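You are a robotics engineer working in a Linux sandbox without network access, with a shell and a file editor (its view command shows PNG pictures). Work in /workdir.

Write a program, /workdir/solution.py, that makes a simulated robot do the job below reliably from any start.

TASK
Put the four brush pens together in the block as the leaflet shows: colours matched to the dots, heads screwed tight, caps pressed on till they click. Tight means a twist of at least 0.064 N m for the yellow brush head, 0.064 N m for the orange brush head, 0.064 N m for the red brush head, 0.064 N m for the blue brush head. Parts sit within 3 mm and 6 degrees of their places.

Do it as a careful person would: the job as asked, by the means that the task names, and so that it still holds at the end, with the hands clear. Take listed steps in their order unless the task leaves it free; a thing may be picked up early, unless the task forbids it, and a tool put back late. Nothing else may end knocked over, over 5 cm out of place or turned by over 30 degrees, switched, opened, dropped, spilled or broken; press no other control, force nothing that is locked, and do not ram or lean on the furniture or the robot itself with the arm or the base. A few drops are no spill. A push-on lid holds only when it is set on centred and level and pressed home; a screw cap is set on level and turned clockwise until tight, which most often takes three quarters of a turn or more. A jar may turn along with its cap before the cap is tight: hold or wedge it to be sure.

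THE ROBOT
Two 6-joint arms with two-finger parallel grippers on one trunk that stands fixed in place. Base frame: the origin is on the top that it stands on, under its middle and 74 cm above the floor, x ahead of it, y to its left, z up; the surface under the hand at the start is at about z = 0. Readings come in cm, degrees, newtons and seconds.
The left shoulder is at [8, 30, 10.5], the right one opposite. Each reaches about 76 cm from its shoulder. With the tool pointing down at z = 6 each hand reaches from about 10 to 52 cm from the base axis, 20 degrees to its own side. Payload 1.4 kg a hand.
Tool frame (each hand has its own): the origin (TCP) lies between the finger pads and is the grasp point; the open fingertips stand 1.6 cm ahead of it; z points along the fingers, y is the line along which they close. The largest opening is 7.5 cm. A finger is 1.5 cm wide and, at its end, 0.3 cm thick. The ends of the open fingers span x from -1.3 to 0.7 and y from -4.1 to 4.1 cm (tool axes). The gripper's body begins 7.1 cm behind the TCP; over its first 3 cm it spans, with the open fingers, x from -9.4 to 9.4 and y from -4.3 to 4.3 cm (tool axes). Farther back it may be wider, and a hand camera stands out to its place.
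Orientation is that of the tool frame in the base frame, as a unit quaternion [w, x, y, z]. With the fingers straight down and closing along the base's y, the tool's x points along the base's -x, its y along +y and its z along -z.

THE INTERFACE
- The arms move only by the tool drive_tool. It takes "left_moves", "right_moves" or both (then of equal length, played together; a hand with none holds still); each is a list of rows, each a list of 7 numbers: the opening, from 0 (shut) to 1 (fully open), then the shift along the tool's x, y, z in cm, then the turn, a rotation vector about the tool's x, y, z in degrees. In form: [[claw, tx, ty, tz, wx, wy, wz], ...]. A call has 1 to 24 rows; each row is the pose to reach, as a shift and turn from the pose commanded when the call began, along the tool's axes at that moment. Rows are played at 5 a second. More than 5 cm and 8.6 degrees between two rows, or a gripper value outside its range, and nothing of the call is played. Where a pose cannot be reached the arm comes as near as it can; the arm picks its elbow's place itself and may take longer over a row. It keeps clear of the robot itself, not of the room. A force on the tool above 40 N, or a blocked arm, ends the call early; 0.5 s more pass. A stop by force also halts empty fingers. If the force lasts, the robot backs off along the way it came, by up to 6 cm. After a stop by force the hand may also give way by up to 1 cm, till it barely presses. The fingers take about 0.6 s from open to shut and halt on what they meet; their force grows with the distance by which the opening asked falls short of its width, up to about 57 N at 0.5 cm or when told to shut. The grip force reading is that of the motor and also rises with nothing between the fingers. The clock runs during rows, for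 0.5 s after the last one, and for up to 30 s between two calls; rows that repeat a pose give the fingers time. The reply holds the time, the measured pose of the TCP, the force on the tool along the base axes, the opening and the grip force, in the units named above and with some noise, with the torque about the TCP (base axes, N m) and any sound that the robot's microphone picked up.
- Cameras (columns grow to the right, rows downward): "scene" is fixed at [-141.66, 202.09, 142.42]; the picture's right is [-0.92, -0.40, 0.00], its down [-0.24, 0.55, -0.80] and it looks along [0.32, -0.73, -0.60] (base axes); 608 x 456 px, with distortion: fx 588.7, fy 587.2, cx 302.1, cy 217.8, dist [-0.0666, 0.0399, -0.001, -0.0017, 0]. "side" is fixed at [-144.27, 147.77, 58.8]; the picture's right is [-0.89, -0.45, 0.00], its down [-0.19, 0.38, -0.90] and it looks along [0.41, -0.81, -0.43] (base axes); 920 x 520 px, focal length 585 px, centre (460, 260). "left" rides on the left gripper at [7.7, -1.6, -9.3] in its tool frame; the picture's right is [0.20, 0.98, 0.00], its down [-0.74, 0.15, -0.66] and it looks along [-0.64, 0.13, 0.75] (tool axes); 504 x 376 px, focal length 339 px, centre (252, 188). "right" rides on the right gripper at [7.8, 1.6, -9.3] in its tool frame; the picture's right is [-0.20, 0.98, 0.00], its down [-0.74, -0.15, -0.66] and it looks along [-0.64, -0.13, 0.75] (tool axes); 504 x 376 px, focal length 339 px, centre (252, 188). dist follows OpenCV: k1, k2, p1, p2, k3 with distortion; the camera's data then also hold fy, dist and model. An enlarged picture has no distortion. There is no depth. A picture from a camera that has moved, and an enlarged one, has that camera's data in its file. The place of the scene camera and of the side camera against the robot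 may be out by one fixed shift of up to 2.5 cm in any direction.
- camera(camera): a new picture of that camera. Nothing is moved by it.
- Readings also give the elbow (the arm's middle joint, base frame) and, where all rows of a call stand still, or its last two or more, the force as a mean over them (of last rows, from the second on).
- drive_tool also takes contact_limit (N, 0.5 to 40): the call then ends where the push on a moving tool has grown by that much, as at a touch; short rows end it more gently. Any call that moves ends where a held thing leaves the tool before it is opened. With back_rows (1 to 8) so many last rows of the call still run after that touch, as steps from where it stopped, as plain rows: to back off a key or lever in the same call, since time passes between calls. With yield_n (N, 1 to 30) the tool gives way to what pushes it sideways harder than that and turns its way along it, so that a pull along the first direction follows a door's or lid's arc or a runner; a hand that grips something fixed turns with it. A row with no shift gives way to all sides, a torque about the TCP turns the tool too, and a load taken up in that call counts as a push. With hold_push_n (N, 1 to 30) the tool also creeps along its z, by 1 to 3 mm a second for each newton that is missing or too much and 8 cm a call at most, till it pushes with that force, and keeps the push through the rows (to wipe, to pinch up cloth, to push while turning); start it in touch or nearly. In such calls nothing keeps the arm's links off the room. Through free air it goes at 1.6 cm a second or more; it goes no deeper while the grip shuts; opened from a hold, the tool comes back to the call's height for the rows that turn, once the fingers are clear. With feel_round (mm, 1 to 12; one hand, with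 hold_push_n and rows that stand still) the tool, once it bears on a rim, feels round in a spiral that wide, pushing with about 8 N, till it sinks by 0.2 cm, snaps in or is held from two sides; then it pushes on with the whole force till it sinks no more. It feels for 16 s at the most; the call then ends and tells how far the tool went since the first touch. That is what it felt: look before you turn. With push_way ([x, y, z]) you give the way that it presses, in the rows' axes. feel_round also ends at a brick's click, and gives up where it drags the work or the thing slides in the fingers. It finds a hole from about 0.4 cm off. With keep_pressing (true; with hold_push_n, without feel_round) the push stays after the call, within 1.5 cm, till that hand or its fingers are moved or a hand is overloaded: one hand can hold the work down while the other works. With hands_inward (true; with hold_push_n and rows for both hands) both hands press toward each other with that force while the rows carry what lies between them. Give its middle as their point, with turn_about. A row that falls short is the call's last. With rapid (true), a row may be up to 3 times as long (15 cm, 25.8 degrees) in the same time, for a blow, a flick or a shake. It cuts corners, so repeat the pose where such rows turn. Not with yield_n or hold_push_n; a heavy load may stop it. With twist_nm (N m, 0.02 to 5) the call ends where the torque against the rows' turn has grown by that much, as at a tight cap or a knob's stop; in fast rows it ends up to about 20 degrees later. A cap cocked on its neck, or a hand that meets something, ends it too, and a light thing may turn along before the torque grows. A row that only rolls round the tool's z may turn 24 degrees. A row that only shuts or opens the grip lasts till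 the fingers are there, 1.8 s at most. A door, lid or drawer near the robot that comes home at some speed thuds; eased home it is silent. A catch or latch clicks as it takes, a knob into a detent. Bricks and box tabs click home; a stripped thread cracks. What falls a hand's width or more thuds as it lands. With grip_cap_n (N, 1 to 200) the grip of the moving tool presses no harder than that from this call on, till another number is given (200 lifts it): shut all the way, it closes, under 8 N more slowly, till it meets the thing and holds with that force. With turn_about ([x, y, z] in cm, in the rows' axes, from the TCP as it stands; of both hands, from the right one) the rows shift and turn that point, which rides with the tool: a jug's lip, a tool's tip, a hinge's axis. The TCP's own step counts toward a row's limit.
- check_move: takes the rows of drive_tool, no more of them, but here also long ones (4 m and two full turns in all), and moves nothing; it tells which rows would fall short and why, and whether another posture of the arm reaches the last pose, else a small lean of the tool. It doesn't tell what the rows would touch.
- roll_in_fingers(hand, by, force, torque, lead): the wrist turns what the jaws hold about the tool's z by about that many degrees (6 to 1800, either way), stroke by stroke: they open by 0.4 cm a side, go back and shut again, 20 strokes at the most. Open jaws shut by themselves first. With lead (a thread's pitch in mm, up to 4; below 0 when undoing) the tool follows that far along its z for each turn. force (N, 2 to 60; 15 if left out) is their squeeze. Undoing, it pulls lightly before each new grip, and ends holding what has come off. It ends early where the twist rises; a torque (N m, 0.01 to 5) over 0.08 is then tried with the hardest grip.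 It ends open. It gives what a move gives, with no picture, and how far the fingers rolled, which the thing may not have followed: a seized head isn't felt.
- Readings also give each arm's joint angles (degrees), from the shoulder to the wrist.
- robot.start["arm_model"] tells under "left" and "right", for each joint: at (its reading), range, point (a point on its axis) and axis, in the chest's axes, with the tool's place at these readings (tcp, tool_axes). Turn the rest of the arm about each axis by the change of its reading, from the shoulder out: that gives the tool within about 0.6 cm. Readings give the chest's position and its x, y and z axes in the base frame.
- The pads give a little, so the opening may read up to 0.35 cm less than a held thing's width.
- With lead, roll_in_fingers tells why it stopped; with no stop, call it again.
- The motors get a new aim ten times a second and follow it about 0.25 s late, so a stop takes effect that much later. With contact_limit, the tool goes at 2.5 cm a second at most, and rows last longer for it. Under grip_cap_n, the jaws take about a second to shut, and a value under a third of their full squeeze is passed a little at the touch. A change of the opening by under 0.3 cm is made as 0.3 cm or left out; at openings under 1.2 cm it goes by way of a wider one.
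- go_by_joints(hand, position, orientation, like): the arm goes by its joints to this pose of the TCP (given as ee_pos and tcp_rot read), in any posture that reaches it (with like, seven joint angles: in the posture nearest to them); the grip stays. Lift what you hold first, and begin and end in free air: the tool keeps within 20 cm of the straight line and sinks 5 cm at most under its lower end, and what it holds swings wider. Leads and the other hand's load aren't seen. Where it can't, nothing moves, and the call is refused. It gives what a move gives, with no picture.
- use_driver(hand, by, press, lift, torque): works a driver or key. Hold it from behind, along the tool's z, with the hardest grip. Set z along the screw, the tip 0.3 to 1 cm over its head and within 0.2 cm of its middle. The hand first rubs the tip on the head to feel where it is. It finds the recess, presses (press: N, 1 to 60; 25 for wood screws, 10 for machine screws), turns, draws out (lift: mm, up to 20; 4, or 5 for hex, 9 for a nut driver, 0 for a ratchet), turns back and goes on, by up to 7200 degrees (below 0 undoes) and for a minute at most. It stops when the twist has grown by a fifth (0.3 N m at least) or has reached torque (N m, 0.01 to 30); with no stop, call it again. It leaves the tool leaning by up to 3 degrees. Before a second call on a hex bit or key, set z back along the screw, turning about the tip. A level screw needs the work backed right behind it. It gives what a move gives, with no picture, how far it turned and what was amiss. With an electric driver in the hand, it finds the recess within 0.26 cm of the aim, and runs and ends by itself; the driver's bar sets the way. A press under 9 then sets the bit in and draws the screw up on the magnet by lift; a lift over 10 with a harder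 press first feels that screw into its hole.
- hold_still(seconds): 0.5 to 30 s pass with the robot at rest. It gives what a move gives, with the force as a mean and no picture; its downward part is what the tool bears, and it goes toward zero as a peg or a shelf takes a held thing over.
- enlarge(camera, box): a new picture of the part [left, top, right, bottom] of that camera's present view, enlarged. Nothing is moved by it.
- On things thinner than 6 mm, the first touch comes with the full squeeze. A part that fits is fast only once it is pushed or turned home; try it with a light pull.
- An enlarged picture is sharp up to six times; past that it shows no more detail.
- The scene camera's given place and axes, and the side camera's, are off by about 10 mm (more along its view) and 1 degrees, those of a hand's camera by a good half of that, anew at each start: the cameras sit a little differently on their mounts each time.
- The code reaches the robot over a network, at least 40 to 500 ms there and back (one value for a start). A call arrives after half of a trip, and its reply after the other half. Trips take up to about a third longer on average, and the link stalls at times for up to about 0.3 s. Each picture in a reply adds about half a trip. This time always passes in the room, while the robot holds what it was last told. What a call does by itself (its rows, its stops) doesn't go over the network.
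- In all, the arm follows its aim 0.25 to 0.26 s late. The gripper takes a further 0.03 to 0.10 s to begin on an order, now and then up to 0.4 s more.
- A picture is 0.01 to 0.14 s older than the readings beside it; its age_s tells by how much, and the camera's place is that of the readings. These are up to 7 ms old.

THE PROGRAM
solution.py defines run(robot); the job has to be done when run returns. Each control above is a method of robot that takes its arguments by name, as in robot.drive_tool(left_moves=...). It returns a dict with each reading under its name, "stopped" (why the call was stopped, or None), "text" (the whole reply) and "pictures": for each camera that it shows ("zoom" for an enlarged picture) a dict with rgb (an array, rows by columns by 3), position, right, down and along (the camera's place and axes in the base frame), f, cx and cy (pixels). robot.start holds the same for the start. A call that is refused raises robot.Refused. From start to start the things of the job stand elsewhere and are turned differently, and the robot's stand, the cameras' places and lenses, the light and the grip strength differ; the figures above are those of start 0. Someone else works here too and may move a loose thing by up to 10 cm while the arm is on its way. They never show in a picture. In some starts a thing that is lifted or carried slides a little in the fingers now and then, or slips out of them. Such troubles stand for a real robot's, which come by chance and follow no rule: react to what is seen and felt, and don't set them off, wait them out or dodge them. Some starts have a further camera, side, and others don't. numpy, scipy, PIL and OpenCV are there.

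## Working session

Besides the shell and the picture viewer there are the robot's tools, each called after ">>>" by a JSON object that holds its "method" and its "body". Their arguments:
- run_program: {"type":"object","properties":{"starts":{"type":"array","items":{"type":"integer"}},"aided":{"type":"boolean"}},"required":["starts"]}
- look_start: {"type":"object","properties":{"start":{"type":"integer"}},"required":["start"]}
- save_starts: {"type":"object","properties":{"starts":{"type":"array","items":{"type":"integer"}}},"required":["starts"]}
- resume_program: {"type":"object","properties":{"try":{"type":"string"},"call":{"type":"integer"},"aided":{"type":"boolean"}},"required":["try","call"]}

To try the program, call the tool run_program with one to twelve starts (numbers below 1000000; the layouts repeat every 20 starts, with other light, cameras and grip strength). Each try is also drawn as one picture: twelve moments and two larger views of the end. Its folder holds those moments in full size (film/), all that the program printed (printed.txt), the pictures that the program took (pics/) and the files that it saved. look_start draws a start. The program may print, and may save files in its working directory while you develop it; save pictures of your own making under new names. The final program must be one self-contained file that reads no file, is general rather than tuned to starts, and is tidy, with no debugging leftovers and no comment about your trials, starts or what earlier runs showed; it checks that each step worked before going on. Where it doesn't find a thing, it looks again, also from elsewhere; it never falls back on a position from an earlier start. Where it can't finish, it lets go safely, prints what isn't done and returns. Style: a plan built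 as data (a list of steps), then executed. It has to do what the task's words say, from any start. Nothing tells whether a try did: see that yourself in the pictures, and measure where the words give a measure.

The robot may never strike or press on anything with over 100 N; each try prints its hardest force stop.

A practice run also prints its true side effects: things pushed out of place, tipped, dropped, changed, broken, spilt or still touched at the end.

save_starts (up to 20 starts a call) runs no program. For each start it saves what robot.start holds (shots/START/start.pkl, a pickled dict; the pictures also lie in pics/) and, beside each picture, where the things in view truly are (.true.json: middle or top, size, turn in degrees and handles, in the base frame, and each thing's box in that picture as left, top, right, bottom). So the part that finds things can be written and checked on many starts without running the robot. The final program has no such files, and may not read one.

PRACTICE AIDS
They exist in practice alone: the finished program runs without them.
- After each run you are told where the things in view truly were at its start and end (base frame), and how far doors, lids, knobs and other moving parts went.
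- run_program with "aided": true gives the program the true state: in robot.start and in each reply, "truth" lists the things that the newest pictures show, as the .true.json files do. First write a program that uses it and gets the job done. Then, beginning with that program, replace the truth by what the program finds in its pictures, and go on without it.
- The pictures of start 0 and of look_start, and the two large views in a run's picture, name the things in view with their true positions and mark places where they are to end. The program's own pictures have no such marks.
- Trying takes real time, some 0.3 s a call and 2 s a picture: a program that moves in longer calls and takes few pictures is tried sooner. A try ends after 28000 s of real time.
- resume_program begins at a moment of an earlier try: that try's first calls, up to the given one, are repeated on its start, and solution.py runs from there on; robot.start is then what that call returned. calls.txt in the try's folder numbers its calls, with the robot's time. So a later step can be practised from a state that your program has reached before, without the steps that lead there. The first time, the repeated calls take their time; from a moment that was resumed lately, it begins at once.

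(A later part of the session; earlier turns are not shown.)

```bash
cd /workdir && cat src/f_find.py src/g_cell.py
```

```text
# ------------------------------------------------------------ finding things

PAINTED_AT = {"barrel": 4.3, "cartridge": 3.4, "head": 3.3, "cap": 1.85}


def blobs(shot, colour):
    """The pixels of each patch of a colour, largest first."""
    mask = cv2.morphologyEx((shot.maps[..., COLOURS.index(colour)] > 0.5).astype(np.uint8), cv2.MORPH_OPEN,
                            np.ones((3, 3), np.uint8))
    _, labels, stats, _ = cv2.connectedComponentsWithStats(mask)
    order = [i for i in np.argsort(-stats[:, cv2.CC_STAT_AREA]) if i and stats[i, cv2.CC_STAT_AREA] >= 25]
    return [np.argwhere(labels == i)[:, ::-1].astype(float) for i in order[:24]]


def block_guesses(shot):
    """Poses of the block that would make pairs of colour patches its dots, likeliest first."""
    spots = []
    for blob in (blob for colour in COLOURS for blob in blobs(shot, colour)):
        points = shot.on_level(blob, BLOCK_TOP)
        if 0.25 < points[:, :2].std(0).min() and points[:, :2].std(0).max() < 0.6:
            spots.append(points.mean(0))
    dots, guesses = np.column_stack([DOTS, np.full(len(DOTS), BLOCK_TOP)]), []
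    for (a, b), (i, j) in itertools.product(itertools.permutations(spots, 2), ((0, 3), (0, 2), (1, 3))):
        if a[1] - b[1] > abs(a[0] - b[0]) and abs(np.linalg.norm(a - b) / (dots[i, 1] - dots[j, 1]) - 1) < 0.17:
            axes = about(2, np.arctan2(b[0] - a[0], a[1] - b[1]))
            frame = pose((a + b) / 2 - axes @ (dots[i] + dots[j]) / 2, axes)
            misses = np.linalg.norm(apply(frame, dots)[:, None] - spots, axis=2).min(1)
            if (misses < 1.8).sum() >= 3:
                guesses.append((np.minimum(misses, 3).sum(), frame))
    return [frame for _, frame in sorted(guesses, key=lambda guess: guess[0])[:4]]


def find_block(shot):
    """The block's pose, level on the table, from a picture whose own pose may be rough; or None."""
    spread = np.r_[[0.8] * 3, [3.5 * DEG] * 3]
    fits = [Fit([shot], BLOCK, guess, spread, apply(shot.camera, 12 * EZ)) for guess in block_guesses(shot)]
    fits = [fit for fit in fits if fit.match > 0.6 and fit.count > 120]
    if not fits:
        return None
    frame = max(fits, key=lambda fit: fit.count).frame
    return pose(apply(frame, BLOCK_TOP * EZ) * (1, 1, 0), about(2, np.arctan2(-frame[0, 1], frame[1, 1])))


def follow_block(shot, bench):
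    """Moves the block, with what stands in it, to where a picture clearly shows it instead. True if it did."""
    def fit(guess, shift, turn):
        level = pose(guess[:3, 3] * (1, 1, 0), guess[:3, :3])
        parts = [(part.pieces, level @ inv(bench.block) @ part.frame if part.mounted else part.frame)
                 for part in bench.parts.values() if part.frame is not None]
        return Fit([shot], BLOCK, level, np.diag((shift, shift, 0, 0, 0, turn * DEG))[:, (0, 1, 5)], others=parts)

    unmoved = fit(bench.block, 0.05, 0.2)
    if unmoved.seen < 0.3 or unmoved.match > 0.55:
        return False
    best = max((fit(guess, 0.6, 4.0) for guess in [bench.block] + block_guesses(shot)), key=lambda each: each.count)
    note("block?", unmoved.match, unmoved.seen, best.match, best.count, as_six(inv(bench.block) @ best.frame))
    if best.match < 0.8 or best.count < 120:
        return False
    for part in (part for part in bench.resting() if part.mounted):
        part.frame = best.frame @ inv(bench.block) @ part.frame
    bench.block = best.frame
    return True


def in_sight(shot, points, bodies, margin=8):
    return shot.shows(shot.project(points), margin) & (
        first_hit(shot.camera[:3, 3], points, bodies + shot.covers)[0] > 0.99)


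def read_dots(shot, bench):
    dots = apply(bench.block, np.column_stack([DOTS, np.full(len(DOTS), BLOCK_TOP)]))
    suits = shot.suits(shot.project(dots), np.arange(len(COLOURS))[:, None])
    bench.dot_votes += suits * in_sight(shot, dots, bench.bodies())


def resting_point(shot, bench, pixel, height):
    """The point seen at a pixel that lies a height over what is under it."""
    levels = sorted({BLOCK_TOP, MAT_TOP, 0.0} | {top for _, _, top in RACKS.values()}, reverse=True)
    points = [shot.on_level(pixel, level + height) for level in levels]
    return [point for level, point in zip(levels, points) if bench.level(point) == level] or points[-2:-1]


def part_guesses(shot, bench, part, blob):
    """Poses in which a part could show this patch of its colour, with how far each may be off and its odds."""
    centre, painted, eye = blob.mean(0), PAINTED_AT[part.kind], shot.camera[:3, 3]

    def on_axis(frame):
        axis = apply(frame, np.linspace(1, part.length, 12)[:, None] * EZ)
        return np.linalg.norm(np.cross(axis - eye, unit(shot.rays(centre))), axis=1).min() < 1.2

    def promise(frame):
        line = Outline(shot, part.pieces, frame)
        return shot.bounds(line.pixels + line.normals / 2, 2.5 * line.normals, line.material).sum() / (len(line) + 10)

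    for frame in filter(on_axis, [bench.frame @ pose(slot) for slot in SLOTS.get(part.kind, ())]):
        yield frame, part.spread(frame, (0.1, 0.1, 0.02), 0.6), 1.0
    if np.isfinite(first_hit(eye, shot.on_level(centre[None], 0.0), bench.unseen_slots())[0][0]):
        return
    if part.last_seen is not None and all(lower.mounted for lower in bench.pen(part)):
        heights = np.arange(0, ENTERED[part.kind], 1.0)
        for frame in filter(on_axis, bench.seat(part) @ pose(heights[:, None] * EZ)):
            yield frame, part.spread(frame, (0.08, 0.08, 0.4), 1.0), 1.1
    for point in resting_point(shot, bench, centre, painted):
        standing = pose(point - painted * EZ)
        yield standing, part.spread(standing, (0.3, 0.3, 0.05), (1, 1, 25)), 0.95
    for point in resting_point(shot, bench, centre, part.radius):
        lying = max(pose(point, lying_axes(np.arange(0, 360, 15) * DEG)) @ pose(-painted * EZ), key=promise)
        yield lying, part.spread(lying, (0.1 * part.length, 0.1 * part.length, 0.05), (10, 5, 2)), 0.95
        if part.last_seen is not None:
            yield lying, part.spread(lying, 1.0, (15, 25, 20)), 0.8


def recognise(shot, bench):
    """Gives a pose to each part that the picture shows where none was known to be."""
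    eye = shot.camera[:3, 3]
    dots = shot.project(apply(bench.block, np.column_stack([DOTS, np.full(len(DOTS), BLOCK_TOP)])))
    for colour, blob in [(colour, blob) for colour in COLOURS for blob in blobs(shot, colour)]:
        spot, ends = shot.on_level(blob.mean(0)[None], 2.0), shot.on_level(blob[::1 + len(blob) // 60], 0.0)
        bodies, paint = bench.bodies(), COLOURS.index(colour)
        if (np.linalg.norm(spot - eye) > 48 or bench.leaflet.blocks(eye, spot, -1.5)[0]
                or np.linalg.norm(dots - blob.mean(0), axis=1).min() < 8
                or (first_hit(eye, ends, bodies)[1] == paint).mean() > 0.4):
            continue
        found = []
        for part in (part for part in bench.missing() + bench.loose() * (len(blob) > 100) if part.colour == colour):
            for guess, spread, odds in part_guesses(shot, bench, part, blob):
                fit = Fit([shot], part.pieces, guess, spread, apply(guess, PAINTED_AT[part.kind] * EZ),
                          bench.bodies([part]), 3.0)
                covered = (first_hit(eye, ends, [(part.pieces, fit.frame)])[1] == paint).mean()
                if (fit.seen > 0.4 or odds > 1) and fit.count > 20:
                    found.append((fit.match * covered * odds - 0.17 * (part.frame is not None), part, fit))
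        score, part, fit = max(found, key=lambda entry: entry[0], default=(0, None, None))
        if score > 0.54:
            note("recognised", part, score, part.frame is not None, apply(fit.frame, part.length / 2 * EZ))
            part.frame, part.sureness = fit.frame, 0.0
            part.last_seen = part.middle


# ---------------------------------------------------- moving about and looking

def tool_pose(position, yaw, tilt):
    return pose(position, about(2, yaw) @ about(1, -tilt) @ DOWN)


class Cell:
    """The robot and its bench."""

    def __init__(self, robot):
        self.robot, self.bench, self.rng = robot, Bench(), np.random.default_rng(0)
        self.arms = {hand: Arm(robot, hand) for hand in HANDS}

    def other(self, arm):
        return self.arms[OTHER[arm.hand]]

    def nearest_first(self, point):
        return sorted(self.arms.values(), key=lambda arm: np.linalg.norm(point - arm_root(arm.hand)))

    def clearance(self, arm, q, width=None, alone=False):
        centres, radii = arm.balls(q, width)
        gap = gaps(centres, radii, self.bench.ground() + self.bench.obstacles()).min(1)
        if alone:
            return gap
        others, other_radii = self.other(arm).balls()
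        return np.minimum(gap, ball_gaps(centres, radii, others[0], other_radii) - 1.0)

    def route(self, arm, goal):
        ends = np.array([arm.aim, goal])
        at_ends, full = self.clearance(arm, ends) - 0.15, 2.0 if len(arm.model.views) > 3 else 3.0

        def free(q):
            away = np.abs(q[:, None] - ends).max(2) / DEG
            return self.clearance(arm, q) > np.minimum(full, (at_ends + 0.04 * away).min(1))

        return find_path(*ends, free, self.rng)

    def travel(self, arm, goal):
        """Takes the arm through free air to the goal's joints; the other arm gives way."""
        self.make_room(arm, goal[None])
        if not arm.in_step:
            arm.get_in_step()
        path = self.route(arm, goal)
        if path is None:
            self.retire(self.other(arm))
            path = self.route(arm, goal) or self.route(arm, goal)
        self.take_path(arm, path)

    def take_path(self, arm, path):
        if path is None:
            raise Trouble(f"no free way for the {arm.hand} arm")
        arm.trim, corners = np.zeros(6), np.vstack([joint_line(a, b)[1:] for a, b in zip(path, path[1:])])
        gap = ndimage.minimum_filter1d(self.clearance(arm, corners), 5)
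        stopped = arm.follow(corners, care=3.0 / gap.clip(0.8, 3.0))["stopped"]
        if stopped:
            raise Trouble(f"the {arm.hand} arm was stopped on its way: {stopped}")
        lag = as_six(inv(forward(arm.hand, arm.aim)) @ arm.read)
        if np.linalg.norm(lag[:3]) > 0.6 or np.linalg.norm(lag[3:]) > 2 * DEG:
            arm.get_in_step()
            arm.follow(path[-1:])

    def make_room(self, arm, q):
        others, other_radii = self.other(arm).balls()
        if ball_gaps(*arm.balls(q), others[0], other_radii).min() < 2.5:
            self.retire(self.other(arm))

    def way_home(self, arm):
        """A path to a posture on the arm's own side, high over the bench; or None."""
        s = SIDE[arm.hand]
        homes = solve(arm.hand, np.array([tool_pose((25, y * s, 21), 2.5 * (y - 30) * s * DEG, 25 * DEG)
                                          for y in (38, 35, 32, 29)]))[0]
        if not arm.in_step:
            arm.get_in_step()
        return self.route(arm, homes[self.clearance(arm, homes, MAX_OPEN, alone=True).clip(0, 4).argmax()])

    def retire(self, arm):
        path = self.way_home(arm)
        if path is None:
            self.take_path(self.other(arm), self.way_home(self.other(arm)))
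            path = self.way_home(arm)
        self.take_path(arm, path)

    def way_out(self, arm, tool, width):
        """The nearest pose in free air that a straight line from a pose among things leads to."""
        back = -tool[:3, 2] if tool[2, 2] < 0.05 else EZ
        lengths = np.arange(0, 10.1, 0.5)
        tools = pose(tool[:3, 3] + unit([EZ, EZ + back, back])[:, None] * lengths[:, None], tool[:3, :3])
        q, room = arm.model.joints(tools)
        gap = self.clearance(arm, q.reshape(-1, 6), width, alone=True).reshape(room.shape)
        fine = (room > min(room[0, 0] - 1e-6, 1.5 * DEG)) & (gap > min(gap[0, 0], 0.35) - 0.15)
        worth = np.where(np.logical_and.accumulate(fine, 1), np.minimum(gap, 1.5) - 0.02 * lengths, -np.inf)
        return tools[np.unravel_index(worth.argmax(), worth.shape)]

    def back_out(self, arm):
        arm.glide(self.way_out(arm, arm.model.tool(arm.aim, arm.sense), arm.width), speed=6.0, rest=0)

    def approach(self, arm, tool, opening):
        """Brings the open hand to the start of a straight line onto a pose."""
        q = arm.model.joints(np.array([self.way_out(arm, tool, opening), tool]))[0]
        self.make_room(arm, q)
        arm.opening = arm.width = opening
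        self.travel(arm, q[0])

    def arrive(self, arm, tool):
        """Takes the hand through free air and then along a straight line to a pose."""
        q = arm.model.joints(np.array([self.way_out(arm, tool, arm.width), tool]))[0]
        self.make_room(arm, q)
        self.travel(arm, q[0])
        arm.glide(tool, speed=4.0)

    def random_views(self, arm, point, distance, elevation, count):
        """Joints, and the camera's places, that show a point above the fingers from all sides within the ranges."""
        def angles(low, high):
            return self.rng.uniform(low, high, count) * DEG

        up = np.arcsin(self.rng.uniform(*np.sin(np.array(elevation) * DEG), count))
        axes = about(2, angles(-180, 180)) @ about(1, np.pi / 2 + up) @ about(2, angles(-180, 180))
        eyes = point - axes[:, :, 2] * self.rng.uniform(*distance, (count, 1))
        tools = pose(eyes, axes @ about(0, -angles(7, 16)) @ about(1, angles(-9, 9))) @ inv(arm.model.unpack()[1])
        some = np.flatnonzero(arm.model.rough_room(tools) > 3 * DEG)
        q, room = arm.model.joints(tools[some])
        return q[room > 3 * DEG], eyes[some][room > 3 * DEG]

    def viewpoint(self, arm, point, distance, elevation, cost=None, must_see=None, skip=(), avoid=None):
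        """The cheapest joints that show a point to the arm's camera from within the ranges, or None.

        The other arm is taken to have the joints to avoid; without them it may have to give way.
        """
        q, eyes = self.random_views(arm, point, distance, elevation, 10000)
        others, other_radii = self.other(arm).balls(avoid)
        body = np.r_[:N_HAND, -N_LINK:0]
        fine, hidden = np.ones(len(q), bool), np.zeros(len(q), bool)
        for target in [point] if must_see is None else must_see:
            hidden |= balls_block(target, eyes, others[0, body], 1.1 * other_radii[body])
            for solid in self.bench.obstacles(skip):
                if solid.distance(target) > 0.05:
                    fine &= ~solid.blocks(target, eyes)
        fine &= ~hidden | (avoid is None)
        q, eyes, hidden, second_best = q[fine], eyes[fine], hidden[fine], None
        order = np.argsort(np.abs(q - arm.q).max(1) + (cost(q, unit(point - eyes)) if cost else 0) + 50 * hidden)
        for first in range(0, len(order), 150):
            some = order[first:first + 150]
            some = some[self.clearance(arm, q[some], MAX_OPEN, alone=True) > (2.0 if len(arm.model.views) > 3 else 3.5)]
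            if len(some) and second_best is None and avoid is None:
                second_best = q[some[0]]
            for centres in others:
                some = some[ball_gaps(*arm.balls(q[some], MAX_OPEN), centres, other_radii) > 3.2]
            if len(some):
                return q[some[0]]
        return second_best

    def look_at(self, arms, point, distance, elevation, **wishes):
        """A picture of a point by the first of the arms that can take it, or None."""
        for arm in arms:
            q = self.viewpoint(arm, point, distance, elevation, **wishes) if arm.load is None else None
            if q is not None:
                arm.opening = arm.width = MAX_OPEN if self.clearance(arm, arm.q[None], MAX_OPEN)[0] > 0.5 else arm.opening
                self.travel(arm, q)
                if arm.opening < MAX_OPEN:
                    arm.set_opening(MAX_OPEN)
                return self.look(arm)
        return None

    def snap(self, arm):
        picture = self.robot.camera(camera=arm.hand)["pictures"][arm.hand]
        arm.q = solve(arm.hand, camera_pose(picture) @ inv(arm.model.mount))[0]
        tint = mat_colour(picture["rgb"]) if len(arm.tints) < 10 else None
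        if tint is not None:
            arm.tints.append(MAT_TINT / tint / (MAT_TINT / tint).mean())
        shot = Shot(picture, np.median(arm.tints or [np.ones(3)], 0), arm.tool @ arm.model.unpack()[1])
        shot.covers, shot.arm = arm.bodies() + self.other(arm).bodies(), arm
        return shot

    def enlarge(self, shot, point, size):
        """A closer picture of a thing of some size, from a camera that has not moved since the shot."""
        pixel = shot.project(point)
        half = shot.size * max(size * shot.f / np.linalg.norm(point - shot.camera[:3, 3]) / shot.size[1], 0.36) / 2
        if half[0] > 0.4 * shot.size[0] or not shot.shows(pixel):
            return shot
        corner = np.clip(pixel - half, 0, shot.size - 2 * half)
        box_ = [int(value) for value in (*corner, *(corner + 2 * half))]
        picture = self.robot.enlarge(camera=shot.arm.hand, box=box_)["pictures"]["zoom"]
        near = Shot(picture, shot.gain, shot.camera)
        near.covers, near.arm = shot.covers, shot.arm
        return near

    def look(self, arm, shot=None):
        """Takes a picture, measures its pose on the bench and learns from that."""
        shot, bench, tool = shot or self.snap(arm), self.bench, arm.tool
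        if bench.frame is None:
            return shot
        pivot = tool[:3, 3]
        doubt = arm.model.doubt(arm.q, arm.sense, shot.camera, pivot)
        parts = [(part.pieces, part.frame) for part in bench.parts.values() if part.frame is not None]
        block = [piece.moved(inv(bench.frame) @ bench.block) for piece in BLOCK]
        fit = Fit([shot], FURNITURE + block, bench.frame, doubt, pivot, parts)
        block_in_doubt = fit.match < 0.75 and arm.model.fingers is not None
        if block_in_doubt:
            note("poor look", arm.hand, fit.match, fit.count)
            fit = Fit([shot], FURNITURE, bench.frame, doubt, pivot, parts + [(BLOCK, bench.block)])
        if fit.count > 60 and fit.match > 0.45:
            correction = bench.frame @ inv(fit.frame)
            shot.camera = correction @ shot.camera
            shot.covers = arm.bodies(correction @ tool) + self.other(arm).bodies()
            arm.model.add(arm.q, arm.sense, shot.camera, pivot, fit.information)
            read_dots(shot, bench)
        if block_in_doubt and follow_block(shot, bench):
            raise Trouble("the block has been moved")
        return shot

    def find_bench(self):
        for x, y, distance in ((33, 3, 38), (33, -6, 34), (33, 12, 34), (28, 0, 30), (38, 0, 30), (33, 3, 42)):
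            for arm in self.nearest_first(np.array([x, y, 0])):
                shot = self.look_at([arm], np.array([x, y, 4.0]), (distance - 4, distance + 4), (45, 75),
                                    cost=lambda q, sight: -3 * sight[:, 0], avoid=self.other(arm).q[None])
                self.bench.frame = self.bench.block = None if shot is None else find_block(shot)
                if self.bench.frame is not None:
                    return self.look(arm, shot)
                self.retire(arm)
        raise Trouble("the block is nowhere to be seen")

    def survey(self, arm):
        """Looks over the arm's half of the bench from varied postures, which also calibrates the arm."""
        def novelty(q, sight):
            known = np.array([view[0] for view in arm.model.views] + [arm.q])
            return -1.5 * np.minimum(np.linalg.norm(q[:, None] - known, axis=2).min(1), 1.2)

        shots = []
        for x, y, near, low in ((0, 3, 24, 45), (2, 20, 28, 45), (-3, 33, 28, 55), (9, 30, 24, 60), (8, 26, 22, 30),
                                (-5, 14, 24, 55), (0, 2, 18, 55), (0, -3, 18, 25), (0, 0, 18, 25)):
            point = apply(self.bench.frame, (x, y * SIDE[arm.hand], 3))
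            shot = self.look_at([arm], point, (near, near + 8), (low, low + 30), cost=novelty, must_see=[],
                                avoid=self.other(arm).q[None])
            if shot is not None and len(arm.model.views) > 1:
                recognise(shot, self.bench)
                shots = shots[-4:] + [shot]
        if len(arm.model.views) < 5:
            raise Trouble(f"the {arm.hand} camera does not make out the bench")
        self.find_fingers(arm, shots)
        self.retire(arm)

    def find_fingers(self, arm, shots):
        """Measures how the camera sits on the hand from the fingers in its pictures."""
        mount = arm.model.unpack()[1]
        for shot in shots:
            shot.camera, shot.covers = mount, []
        pieces = [piece.moved(frame) for pieces, frame in arm.bodies(np.eye(4)) for piece in pieces]
        fit = Fit(shots, pieces, np.eye(4), np.r_[[0.3] * 3, [0.05 * DEG] * 2, 0.5 * DEG], spacing=3.0)
        if fit.match > 0.5:
            arm.model.fingers = inv(fit.frame) @ mount
            arm.model.update()

    def search(self, wanted, near=None):
        """Looks over the table, nearest places first, till the wanted parts are found."""
        bench = self.bench
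        spots = apply(bench.frame, [(x, y, 2.0) for x in np.arange(-30, 33, 2.0) for y in np.arange(-60, 71, 2.0)])
        spots = spots[gaps(spots, 0.0, bench.obstacles()) > 0.7]
        spots = spots[np.min([np.linalg.norm(spots - arm_root(hand), axis=1) for hand in HANDS], 0) < 62]
        order = np.maximum(-bench.inside_mat(spots), 0) if near is None else np.linalg.norm(spots - near, axis=1)
        times_seen = np.zeros(len(spots))
        for _ in range(30):
            if all(part.frame is not None for part in wanted):
                return
            spot = spots[(order + 14 * times_seen).argmin()]
            close = np.linalg.norm(spots - spot, axis=1)
            point = np.average(spots[close < 10], 0, 0.2 ** times_seen[close < 10])
            shot = self.look_at(self.nearest_first(spot), point, (22, 36), (40, 90), must_see=[spot],
                                cost=lambda q, sight: 4 * sight[:, 2] + self.rng.uniform(0, 1, len(q)))
            times_seen[close < 3] += 1
            if shot is not None:
                recognise(shot, bench)
                times_seen += in_sight(shot, spots, bench.bodies(), 30) & (
                    np.linalg.norm(spots - shot.camera[:3, 3], axis=1) < 42)
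        lost = [part.name for part in wanted if part.frame is None]
        if lost:
            raise Trouble("not found: " + ", ".join(lost))
```

```bash
cd /workdir && cat src/h_grasp.py src/i_measure.py exp/dev.py
```

```text
# ------------------------------------------------------------ planning grasps

PAD = np.array([0.0, 0.0, 0.7])
FINGER_CORNERS = np.array([(0.65, 0.0, 1.55), (-0.6, 0.0, 1.5)])
GRIPS = {  # height on the part, how far the fingertips pass its axis, and what the choice costs
    "barrel": ((7.0, 1.2, 0.0), (6.5, 0.6, 0.15), (4.6, 0.55, 0.3), (2.0, 0.55, 0.5)),
    "cartridge": ((8.35, 1.2, 0.0), (7.9, 0.36, 0.3), (6.4, 0.36, 0.45), (4.6, 0.36, 0.4)),
    "head": ((1.5, 0.8, 0.0), (2.1, 0.7, 0.2), (1.0, 0.7, 0.25), (1.5, 0.4, 0.45)),
    "cap": ((2.1, 0.72, 0.0), (2.7, 0.65, 0.15), (1.3, 0.65, 0.2), (1.9, 0.4, 0.45))}
BEST_TILT = {"barrel": 30 * DEG, "cartridge": 15 * DEG, "head": 45 * DEG, "cap": 45 * DEG}
SIDE_ROOM = ((0.8, 0.0), (0.3, 0.25))  # between an open finger and the part, and its cost
LIFT = {"barrel": 3.6, "cartridge": 4.0, "head": 2.0, "cap": 2.0}
DESCENT = {"barrel": 4.2, "cartridge": 8.6, "head": 3.4, "cap": 4.2}


def grasps(kind):
    """Tool poses in a part's frame, tilted from its axis in the plane of the fingers, and their costs."""
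    poses, costs = [], []
    for tilt, (height, bite, cost) in itertools.product(np.arange(-120, 121, 15) * DEG, GRIPS[kind]):
        axes, across = about(1, -tilt) @ DOWN, np.sign(tilt) * EX
        over = max(0, ((FINGER_CORNERS - PAD) @ axes.T @ across).max() - bite)
        poses.append(pose(height * EZ - axes @ PAD - over * across, axes))
        costs.append(1 - (1 - cost) * (1 - 0.12 * abs(tilt - BEST_TILT[kind])))
    return np.array(poses), np.array(costs)


GRASPS = {kind: grasps(kind) for kind in KINDS}


def spins(kind, step=15):
    return pose(axes=about(2, np.arange(0, 360, 90 if kind == "barrel" else step) * DEG))


def ease(cell, arm, tools, opening, rise, solids):
    """How well the arm can stand at each pose and rise from it: 1 at best, below 0 not at all."""
    flat = tools.reshape(-1, 4, 4)
    out = np.full(len(flat), -1.0)
    some = np.flatnonzero((flat[:, 2, 2] < 0.1) & (arm.model.rough_room(flat) > -4 * DEG))
    if len(some):
        q, room = arm.model.joints(np.array([flat[some], shifted(flat[some], rise * EZ)]))
        room = room.min(0)
        some, q, room = some[room > 0], q[0, room > 0], room[room > 0]
    if len(some):
        centres, radii = arm.model.balls(q, hand_balls(arm.hand, opening))
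        below, beside = gaps(centres, radii, cell.bench.ground()), gaps(centres, radii, solids, 2.5)
        scores = np.clip([(room - 1.5 * DEG) / (9 * DEG), (beside[:, :N_FINGER].min(1) - 0.05) / 0.6,
                          (below[:, :N_FINGER].min(1) - 0.12) / 0.08,
                          (np.minimum(below, beside)[:, N_FINGER:].min(1) - 0.3) / 1.7], -1, 1)
        out[some] = np.where(scores.min(0) > 0, 0.8 * scores.min(0) + 0.2 * scores.mean(0), scores.min(0))
        out[some] *= 1 - 0.05 * np.abs(q[:, 4]) - 0.02 * np.abs(q[:, 5])
    return out.reshape(tools.shape[:-2])


class Station:
    """A pose at which a part may rest, and for each hand and grasp the best way to have the hand there."""

    def __init__(self, cell, part, frame, final=False, more_solids=()):
        self.frame, self.final = frame, final
        self.rise = DESCENT[part.kind] if final else LIFT[part.kind] if abs(frame[2, 2]) > 0.8 else 2.0
        self.frames = frame @ spins(part.kind)
        if part.kind == "cartridge" and abs(frame[2, 2]) < 0.8:
            self.frames = np.concatenate([self.frames, self.frames @ part.end_for_end])
        self.tools = tools = self.frames[:, None] @ GRASPS[part.kind][0]
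        slant = np.abs(tools[..., 2, 1])
        solids = cell.bench.obstacles([part]) + list(more_solids)
        scores = np.full((len(HANDS), len(SIDE_ROOM)) + slant.shape, -1.0)
        for h, hand in enumerate(HANDS):
            todo = slant < (0.75 if part.kind == "barrel" else 0.55)
            for r, (side_room, cost) in enumerate(SIDE_ROOM):
                score = ease(cell, cell.arms[hand], tools[todo], 2 * (part.radius + side_room), self.rise, solids)
                scores[h, r][todo] = score * (1 - cost) * (1 - slant[todo])
                todo = todo & (scores[h, r].max(0) < 0.7) & (not final)
        scores *= cell.rng.uniform(1 - min(0.12 * part.troubles, 0.4), 1, scores.shape)
        scores = scores.reshape(len(HANDS), -1, tools.shape[1])
        self.scores, self.best = scores.max(1), scores.max()
        self.room_index, self.spin_index = np.divmod(scores.argmax(1), len(tools))

    def choice(self, h, g):
        """The part's frame, the tool's pose and the fingers' room for a hand and a grasp."""
        spin = self.spin_index[h, g]
        return self.frames[spin], self.tools[spin, g], SIDE_ROOM[self.room_index[h, g]][0]


class Transfer:
    """The best hand and grasp to take a part from one station to another."""

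    def __init__(self, part, source, target):
        least, both = np.minimum(source.scores, target.scores), source.scores + target.scores
        worth = np.where(least > 0, (0.8 * least + 0.1 * both) * (1 - GRASPS[part.kind][1]), -1)
        h, g = np.unravel_index(worth.argmax(), worth.shape)
        self.worth, self.hand, self.source, self.target = worth[h, g], HANDS[h], source, target
        self.pick, self.place = source.choice(h, g), target.choice(h, g)


def free_spots(bench, part):
    """Up to three roomy spots on the mat that are handy for both arms."""
    spots = apply(bench.frame, [(x, y, MAT_TOP) for x in (-11, -9, 9) for y in np.arange(-33, 34, 3.0)])
    room = gaps(spots + EZ, 0.0, bench.obstacles([part]), 9.0)
    chosen = []
    for i in np.argsort(np.linalg.norm(spots - (22, 0, 0), axis=1) - 4 * np.minimum(room, 6)):
        if room[i] > part.length / 2 + 0.8 and all(np.linalg.norm(spots[i] - spot) > 8 for spot in chosen):
            chosen.append(spots[i])
    return chosen[:3]


def lying_frames(part, spot):
    return pose(spot + part.radius * EZ, lying_axes(np.arange(0, 360, 30) * DEG)) @ pose(-part.length / 2 * EZ)


def plan_transfer(cell, part, source, more_solids=()):
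    """The first of the fewest comfortable transfers that bring a part to its pen, or None.

    With more_solids, which are yet to come, the way has to lead over the mat.
    """
    goal = shifted(cell.bench.seat(part), (part.kind == "cartridge") * (1.0 if part.upright else 3.0) * EZ)
    target = Station(cell, part, goal, final=True)
    routes, stations = [] if more_solids else [[Transfer(part, source, target)]], []

    def value(route):
        worths = [transfer.worth for transfer in route]
        return min(worths) * 0.55 ** (len(route) - 1) * (1 + 0.03 * np.mean(worths))

    for spot in free_spots(cell.bench, part):
        if max(map(value, routes), default=0) > 0.3:
            break
        stations += [Station(cell, part, frame, more_solids=more_solids) for frame in lying_frames(part, spot)]
        first = [t for t in (Transfer(part, source, station) for station in stations) if t.worth > 0]
        last = [t for t in (Transfer(part, station, target) for station in stations) if t.worth > 0]
        routes += [[a, b] if a.target is b.source else [a, Transfer(part, a.target, b.source), b]
                   for a in first for b in last]
    routes = [route for route in routes if value(route) > 0]
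    note("plan", part, source.best, [(t.hand, round(t.worth, 2)) for t in max(routes, key=value, default=[])])
    return max(routes, key=value)[0] if routes else None


# ------------------------------------------------------------ measuring parts

SURE = 4.0


def fit_part(cell, shots, part, shift, turn, frame=None):
    frame = part.frame if frame is None else frame
    others = cell.bench.bodies([part]) + [(arm.load.pieces, arm.load.frame) for arm in cell.arms.values()
                                          if arm.load not in (None, part)]
    return Fit(shots, part.pieces, frame, part.spread(frame, shift, turn), apply(frame, part.length / 2 * EZ), others, 3.0)


def roughness(cell, shot, part, frame):
    """How uneven the end looks that should have the bore: a bore does, a flat end does not. None if it is hidden."""
    frame = frame @ part.end_for_end if part.kind == "barrel" else frame
    face = apply(frame, lathe((0.2, 0), (0.4, 0), (0.55, 0)))
    seen = in_sight(shot, face, cell.bench.bodies([part]), 3)
    if -frame[:3, 2] @ unit(shot.camera[:3, 3] - frame[:3, 3]) < 0.4 or not seen.all():
        return None
    light = ndimage.map_coordinates(cv2.GaussianBlur(shot.rgb.max(2), (0, 0), 1.2), shot.project(face).T[::-1], order=1)
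    low, high = np.percentile(light, (8, 92))
    return (high - low) / (high + 0.1)


def closer_if_unsure(cell, shots, part):
    """Enlarged pictures of a cap or barrel whose ends are still to be told apart."""
    unsure = part.kind in ("cap", "barrel") and part.sureness < SURE
    return [cell.enlarge(shot, part.middle, part.length + 3.0) for shot in shots if unsure]


def is_reversed(cell, shots, part):
    """Weighs what the pictures say on which end of a part is which. True if they were mistaken."""
    for sign, frame in ((1, part.frame), (-1, part.frame @ part.end_for_end)):
        for shot in shots:
            fit = fit_part(cell, [shot], part, 0.06, 1.5, frame)
            rough = roughness(cell, shot, part, fit.frame)
            note("ends", part, sign, fit.quality, fit.count, rough)
            part.sureness += sign * (fit.quality / 0.06 + (0 if rough is None else np.clip(rough / 0.08 - 1.75, -1, 1)))
    note("sureness", part.sureness)
    mistaken, part.sureness = part.sureness < 0, abs(part.sureness)
    return mistaken


def two_views(cell, part):
    """Near pictures of a loose part from two sides, each yielded while its camera is still in place."""
    axis, middle, sights = part.frame[:3, 2], part.middle, []
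    ends = [part.point(t * part.length) + 0.5 * EZ for t in (0.15, 0.85)]
    end_on = part.kind in ("cap", "barrel") and part.sureness < SURE

    def cost(q, sight):
        alike = sum(6 * np.maximum(sight @ earlier - 0.75, 0) / 0.25 for earlier in sights)
        return alike - 4 * end_on * len(sights) * np.minimum(np.abs(sight @ axis), 0.75)

    for elevation in ((55, 90), (25, 65)):
        for distance, targets in (((14, 22), ends), ((14, 34), [middle + 0.5 * EZ])):
            shot = cell.look_at(cell.nearest_first(middle), middle, distance, elevation, cost=cost, skip=[part],
                                must_see=targets)
            if shot is not None:
                sights.append(unit(middle - shot.camera[:3, 3]))
                yield shot
                break


def inspect(cell, part):
    """Measures a loose part and what lies round it; looks for it if it is not where it was."""
    for _ in range(5):
        if part.frame is None:
            cell.search([part], part.last_seen)
        shots, near = [], []
        for shot in two_views(cell, part):
            shots.append(shot)
            near += closer_if_unsure(cell, [shot], part)
        for shift, turn in ((0.4, (8, 8, 15)), (1.2, 22.0)):
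            fit = fit_part(cell, shots, part, shift, turn)
            note("inspect try", part, fit.match, fit.count)
            if fit.count > 30 and fit.match > 0.58 and all(still_there(cell, s, part, fit.frame) for s in shots):
                part.frame = fit.frame
                if is_reversed(cell, near, part) or (part.kind == "cartridge" and part.frame[2, 2] < -0.8):
                    part.frame = part.frame @ part.end_for_end
                note("inspect", part, fit.match, fit.count)
                part.mounted = cell.bench.on_pen(part)
                return check_neighbours(cell, shots[0], part)
        part.lose()
        for shot in shots[::-1]:
            recognise(shot, cell.bench)
    raise Trouble(f"the {part.name} cannot be made out")


def still_there(cell, shot, part, frame=None):
    """False if the picture should show the part at its pose and does not."""
    fit = fit_part(cell, [shot], part, 0.08, 1.5, frame)
    return fit.seen < 0.25 or fit.match > 0.42


def check_neighbours(cell, shot, part):
    """Notes parts that have come to lie near a measured one."""
    kept = part.frame, part.sureness
    recognise(shot, cell.bench)
    part.frame, part.sureness = kept


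def squared(grip):
    """A part's pose in the tool's frame as two flat pads leave it."""
    axis, height = unit(grip[:3, 2] * (1, 0, 1)), apply(inv(grip), PAD)[2]
    return pose(apply(grip, height * EZ) * (1, 0, 1) - height * axis, np.stack([np.cross(EY, axis), EY, axis], 1))


def gauge(cell, arm, shots, must=True):
    """Measures how the held part sits in the fingers. A barrel's neck is left out: it lies in the hand's shadow."""
    part, tool, best = arm.load, arm.tool, None
    guess, pieces = tool @ squared(arm.grip), part.pieces
    if part.kind == "barrel":
        pieces = [pieces[0], Piece(pieces[1].corners, part.colour, weight=0)]
    for shift, turn, search in ((0.15, 2.0, False), (0.15, 2.0, True), (0.3, 6.0, True), (0.7, 25.0, True)):
        spread = np.zeros((6, 5))
        spread[:3, :3], spread[3:, 3:] = guess[:3, :3] * (shift, 0.08, shift), guess[:3, :2] * (0.8, turn) * DEG
        fit = Fit(shots, pieces, guess, spread, apply(tool, PAD), cell.bench.bodies(), 3.0, search)
        if best is None or fit.quality > best.quality + (0.02 if len(shots) > 1 else 0.04) * (1 + 3 * shift):
            best = fit
    note("gauge", part, best.match, best.count, best.quality, as_six(inv(guess) @ best.frame) / np.repeat([1, DEG], 3))
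    if best.match > 0.36 and best.count > 16:
        part.frame, arm.grip = best.frame, inv(tool) @ best.frame
    elif must:
        raise Trouble(f"the {part.name} is not seen in the fingers")


def fit_pen(cell, shots, parts, lean=0.4):
    """Measures how the parts of one pen, taken together, stand in their hole."""
    if not parts:
        return
    base, guess = parts[0].frame, cell.bench.seat(parts[0])
    pieces = [piece.moved(inv(base) @ part.frame) for part in parts for piece in part.pieces]
    others = cell.bench.bodies(parts) + [(arm.load.pieces, arm.load.frame) for arm in cell.arms.values() if arm.load]
    spread = parts[0].spread(guess, (0.08, 0.08, 0.04), (lean, lean, 0.3))
    fit = Fit(shots, pieces, guess, spread, apply(guess, 1.5 * EZ), others, 3.0)
    note("pen", parts[0], fit.match, fit.count, fit.error * (0.08, 0.08, 0.04, lean, lean, 0.3))
    if fit.match > 0.45:
        for part in parts:
            part.frame = fit.frame @ inv(base) @ part.frame


def measure(cell, part, arms=()):
    """Measures how a part sits on its pen: with these arms' cameras as they stand, else from two sides."""
    bench, pen = cell.bench, cell.bench.pen(part)
    over = max(bench.off_seat(part)[1], 0)
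    point = apply(bench.seat(part), (over + max(part.length - 2.5, 1.5)) * EZ)
    for attempt in range(not arms, 3):
        views = [cell.look(arm) for arm in arms] if not attempt else [
            cell.look_at([arm], point, (13, 26), (5, 40), skip=pen + [part], avoid=cell.other(arm).q[None],
                         cost=lambda q, sight: (attempt - 1) * cell.rng.uniform(0, 3, len(q)))
            for arm in cell.nearest_first(point)]
        shots = [shot for shot in views if shot is not None]
        fit_pen(cell, shots, pen)
        if pen:
            shots = [cell.enlarge(shot, point, 8.0) for shot in shots]
        fits = [fit_part(cell, shots, part, (0.1, 0.1, 0.4), 0.6 if part.kind == "cartridge" else 2.0,
                         bench.seat(part) @ pose(height * EZ)) for height in np.arange(over, -0.5, -0.7)]
        fit = max(fits, key=lambda fit: fit.quality * min(fit.count, 60))
        if fit.match > 0.6 and fit.count > 40:
            part.frame = fit.frame
            note("placed", part, fit.match, fit.count, np.array(bench.off_seat(part)) / (1, 1, DEG))
            part.mounted = bench.on_pen(part)
            if part.mounted:
                return
        note("measure failed", part, fit.match, fit.count)
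    part.lose()
    raise Trouble(f"the {part.name} is not on its pen")

import pickle,time,traceback,os,sys,io
np.set_printoptions(precision=2,suppress=True,linewidth=250,legacy='1.25') if np.__version__>='2' else np.set_printoptions(precision=2,suppress=True,linewidth=250)
NAMES={'barrel':'pen barrel','cartridge':'ink cartridge','head':'brush head','cap':'brush cap'}
class Rec:
    me=None
    def __init__(s,robot):
        s.r=robot; s.start=robot.start; s.Refused=robot.Refused; s.f=open('log.pkl','wb'); s.n=0; s.t=0; s.truth={}; s.txt=open('notes.txt','w'); Rec.me=s; s._w('start',{},robot.start)
    def _w(s,name,k,r):
        s.t=r.get('t',s.t); s.truth.update({x['name']:x for x in r.get('truth') or []}); s.last=r
        r=dict(r); r['pictures']={c:{**{a:b for a,b in p.items() if a!='rgb'},'png':cv2.imencode('.png',np.ascontiguousarray(p['rgb']))[1] if c not in('scene','side') else None} for c,p in (r.get('pictures') or {}).items()}
        if name in('camera','enlarge') and 'cell' in s.__dict__: r['state']=state_of(s.cell)
        pickle.dump((name,k,r),s.f); s.f.flush()
        if name not in('camera','enlarge','start'):
            x=[l for l in r['text'].split('\n') if l and not l.startswith(('t:','left_','right_','chest','head pan','left joints allow','right joints allow'))]
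            if x: note('TEXT',name,*x)
    def world(s):
        b=s.__dict__.get('cell') and s.cell.bench
        if not b or b.frame is None: return np.eye(4)
        try: B=pickle.load(open('/workdir/exp/boards.pkl','rb'))[int(os.getcwd().split('start')[-1])%20]
        except Exception: return np.eye(4)
        return B@inv(b.frame)
    def __getattr__(s,name):
        def f(**k):
            r=getattr(s.r,name)(**k); s.n+=1; s._w(name,k,r); return r
        return f
def note(*a):
    R=Rec.me; o=[]
    for x in a:
        if isinstance(x,Part):
            t=R and R.truth.get(x.colour+' '+NAMES[x.kind]); o.append(x.name)
            if t and x.frame is not None and a[0] in('inspect','placed','line up','found'): o.append('err%s'%(apply(R.world(),x.middle)-t['centre'])+' tilt%d'%t['tilt']+(' dir%.2f'%(x.frame[:3,2]@lying_axes((t['yaw']-90)*DEG)[:,2]) if t['tilt']>45 else ''))
        else: o.append('%.2f'%x if isinstance(x,(float,np.floating)) else str(x))
    if R: print('#%d t%.0f c%.0f'%(R.n,R.t,time.process_time()),*o,file=R.txt,flush=True)
    else: print(*o)
def state_of(cell):
    def plain(o,drop): return {k:v for k,v in vars(o).items() if k not in drop}
    return pickle.dumps(dict(bench=plain(cell.bench,('parts',)),parts={k:plain(p,('pieces','radius','length')) for k,p in cell.bench.parts.items()},arms={h:(plain(a,('robot','model','load')),vars(a.model),a.load and (a.load.kind,a.load.colour)) for h,a in cell.arms.items()}))
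def put_state(cell,S):
    S=pickle.loads(S); vars(cell.bench).update(S['bench'])
    for k,p in cell.bench.parts.items(): vars(p).update(S['parts'][k])
    for h,a in cell.arms.items(): A=S['arms'][h]; vars(a).update(A[0]); vars(a.model).update(A[1]); a.load=cell.bench.parts[A[2]] if len(A)>2 and A[2] else None
    return cell
def save_state(cell):
    open('state%d.pkl'%Rec.me.n,'wb').write(state_of(cell)); note('STATE')
def load_state(robot,files):
    import glob
    cell=robot.cell=Cell(robot)
    for f in [g for p in files for g in sorted(glob.glob('/workdir/runs/'+p))[::-1]]:
        put_state(cell,open(f,'rb').read())
        if all(np.linalg.norm(cell.arms[h].read[:3,3]-robot.start[h+'_ee_pos'])<.15 for h in HANDS): note('LOADED',f); return cell
    raise Exception('no state')
def zoom(cell,arm,point,half=45):
    s=cell.snap(arm); u,v=s.project(point); u=int(np.clip(u,half,504-half)); v=int(np.clip(v,half,376-half))
    cell.robot.enlarge(camera=arm.hand,box=[u-half,v-half,u+half,v+half])
def tr(p):
    t=Rec.me.truth.get(p.colour+' '+NAMES[p.kind]); return t and {k:v for k,v in t.items() if k not in('box','name','size')}
```

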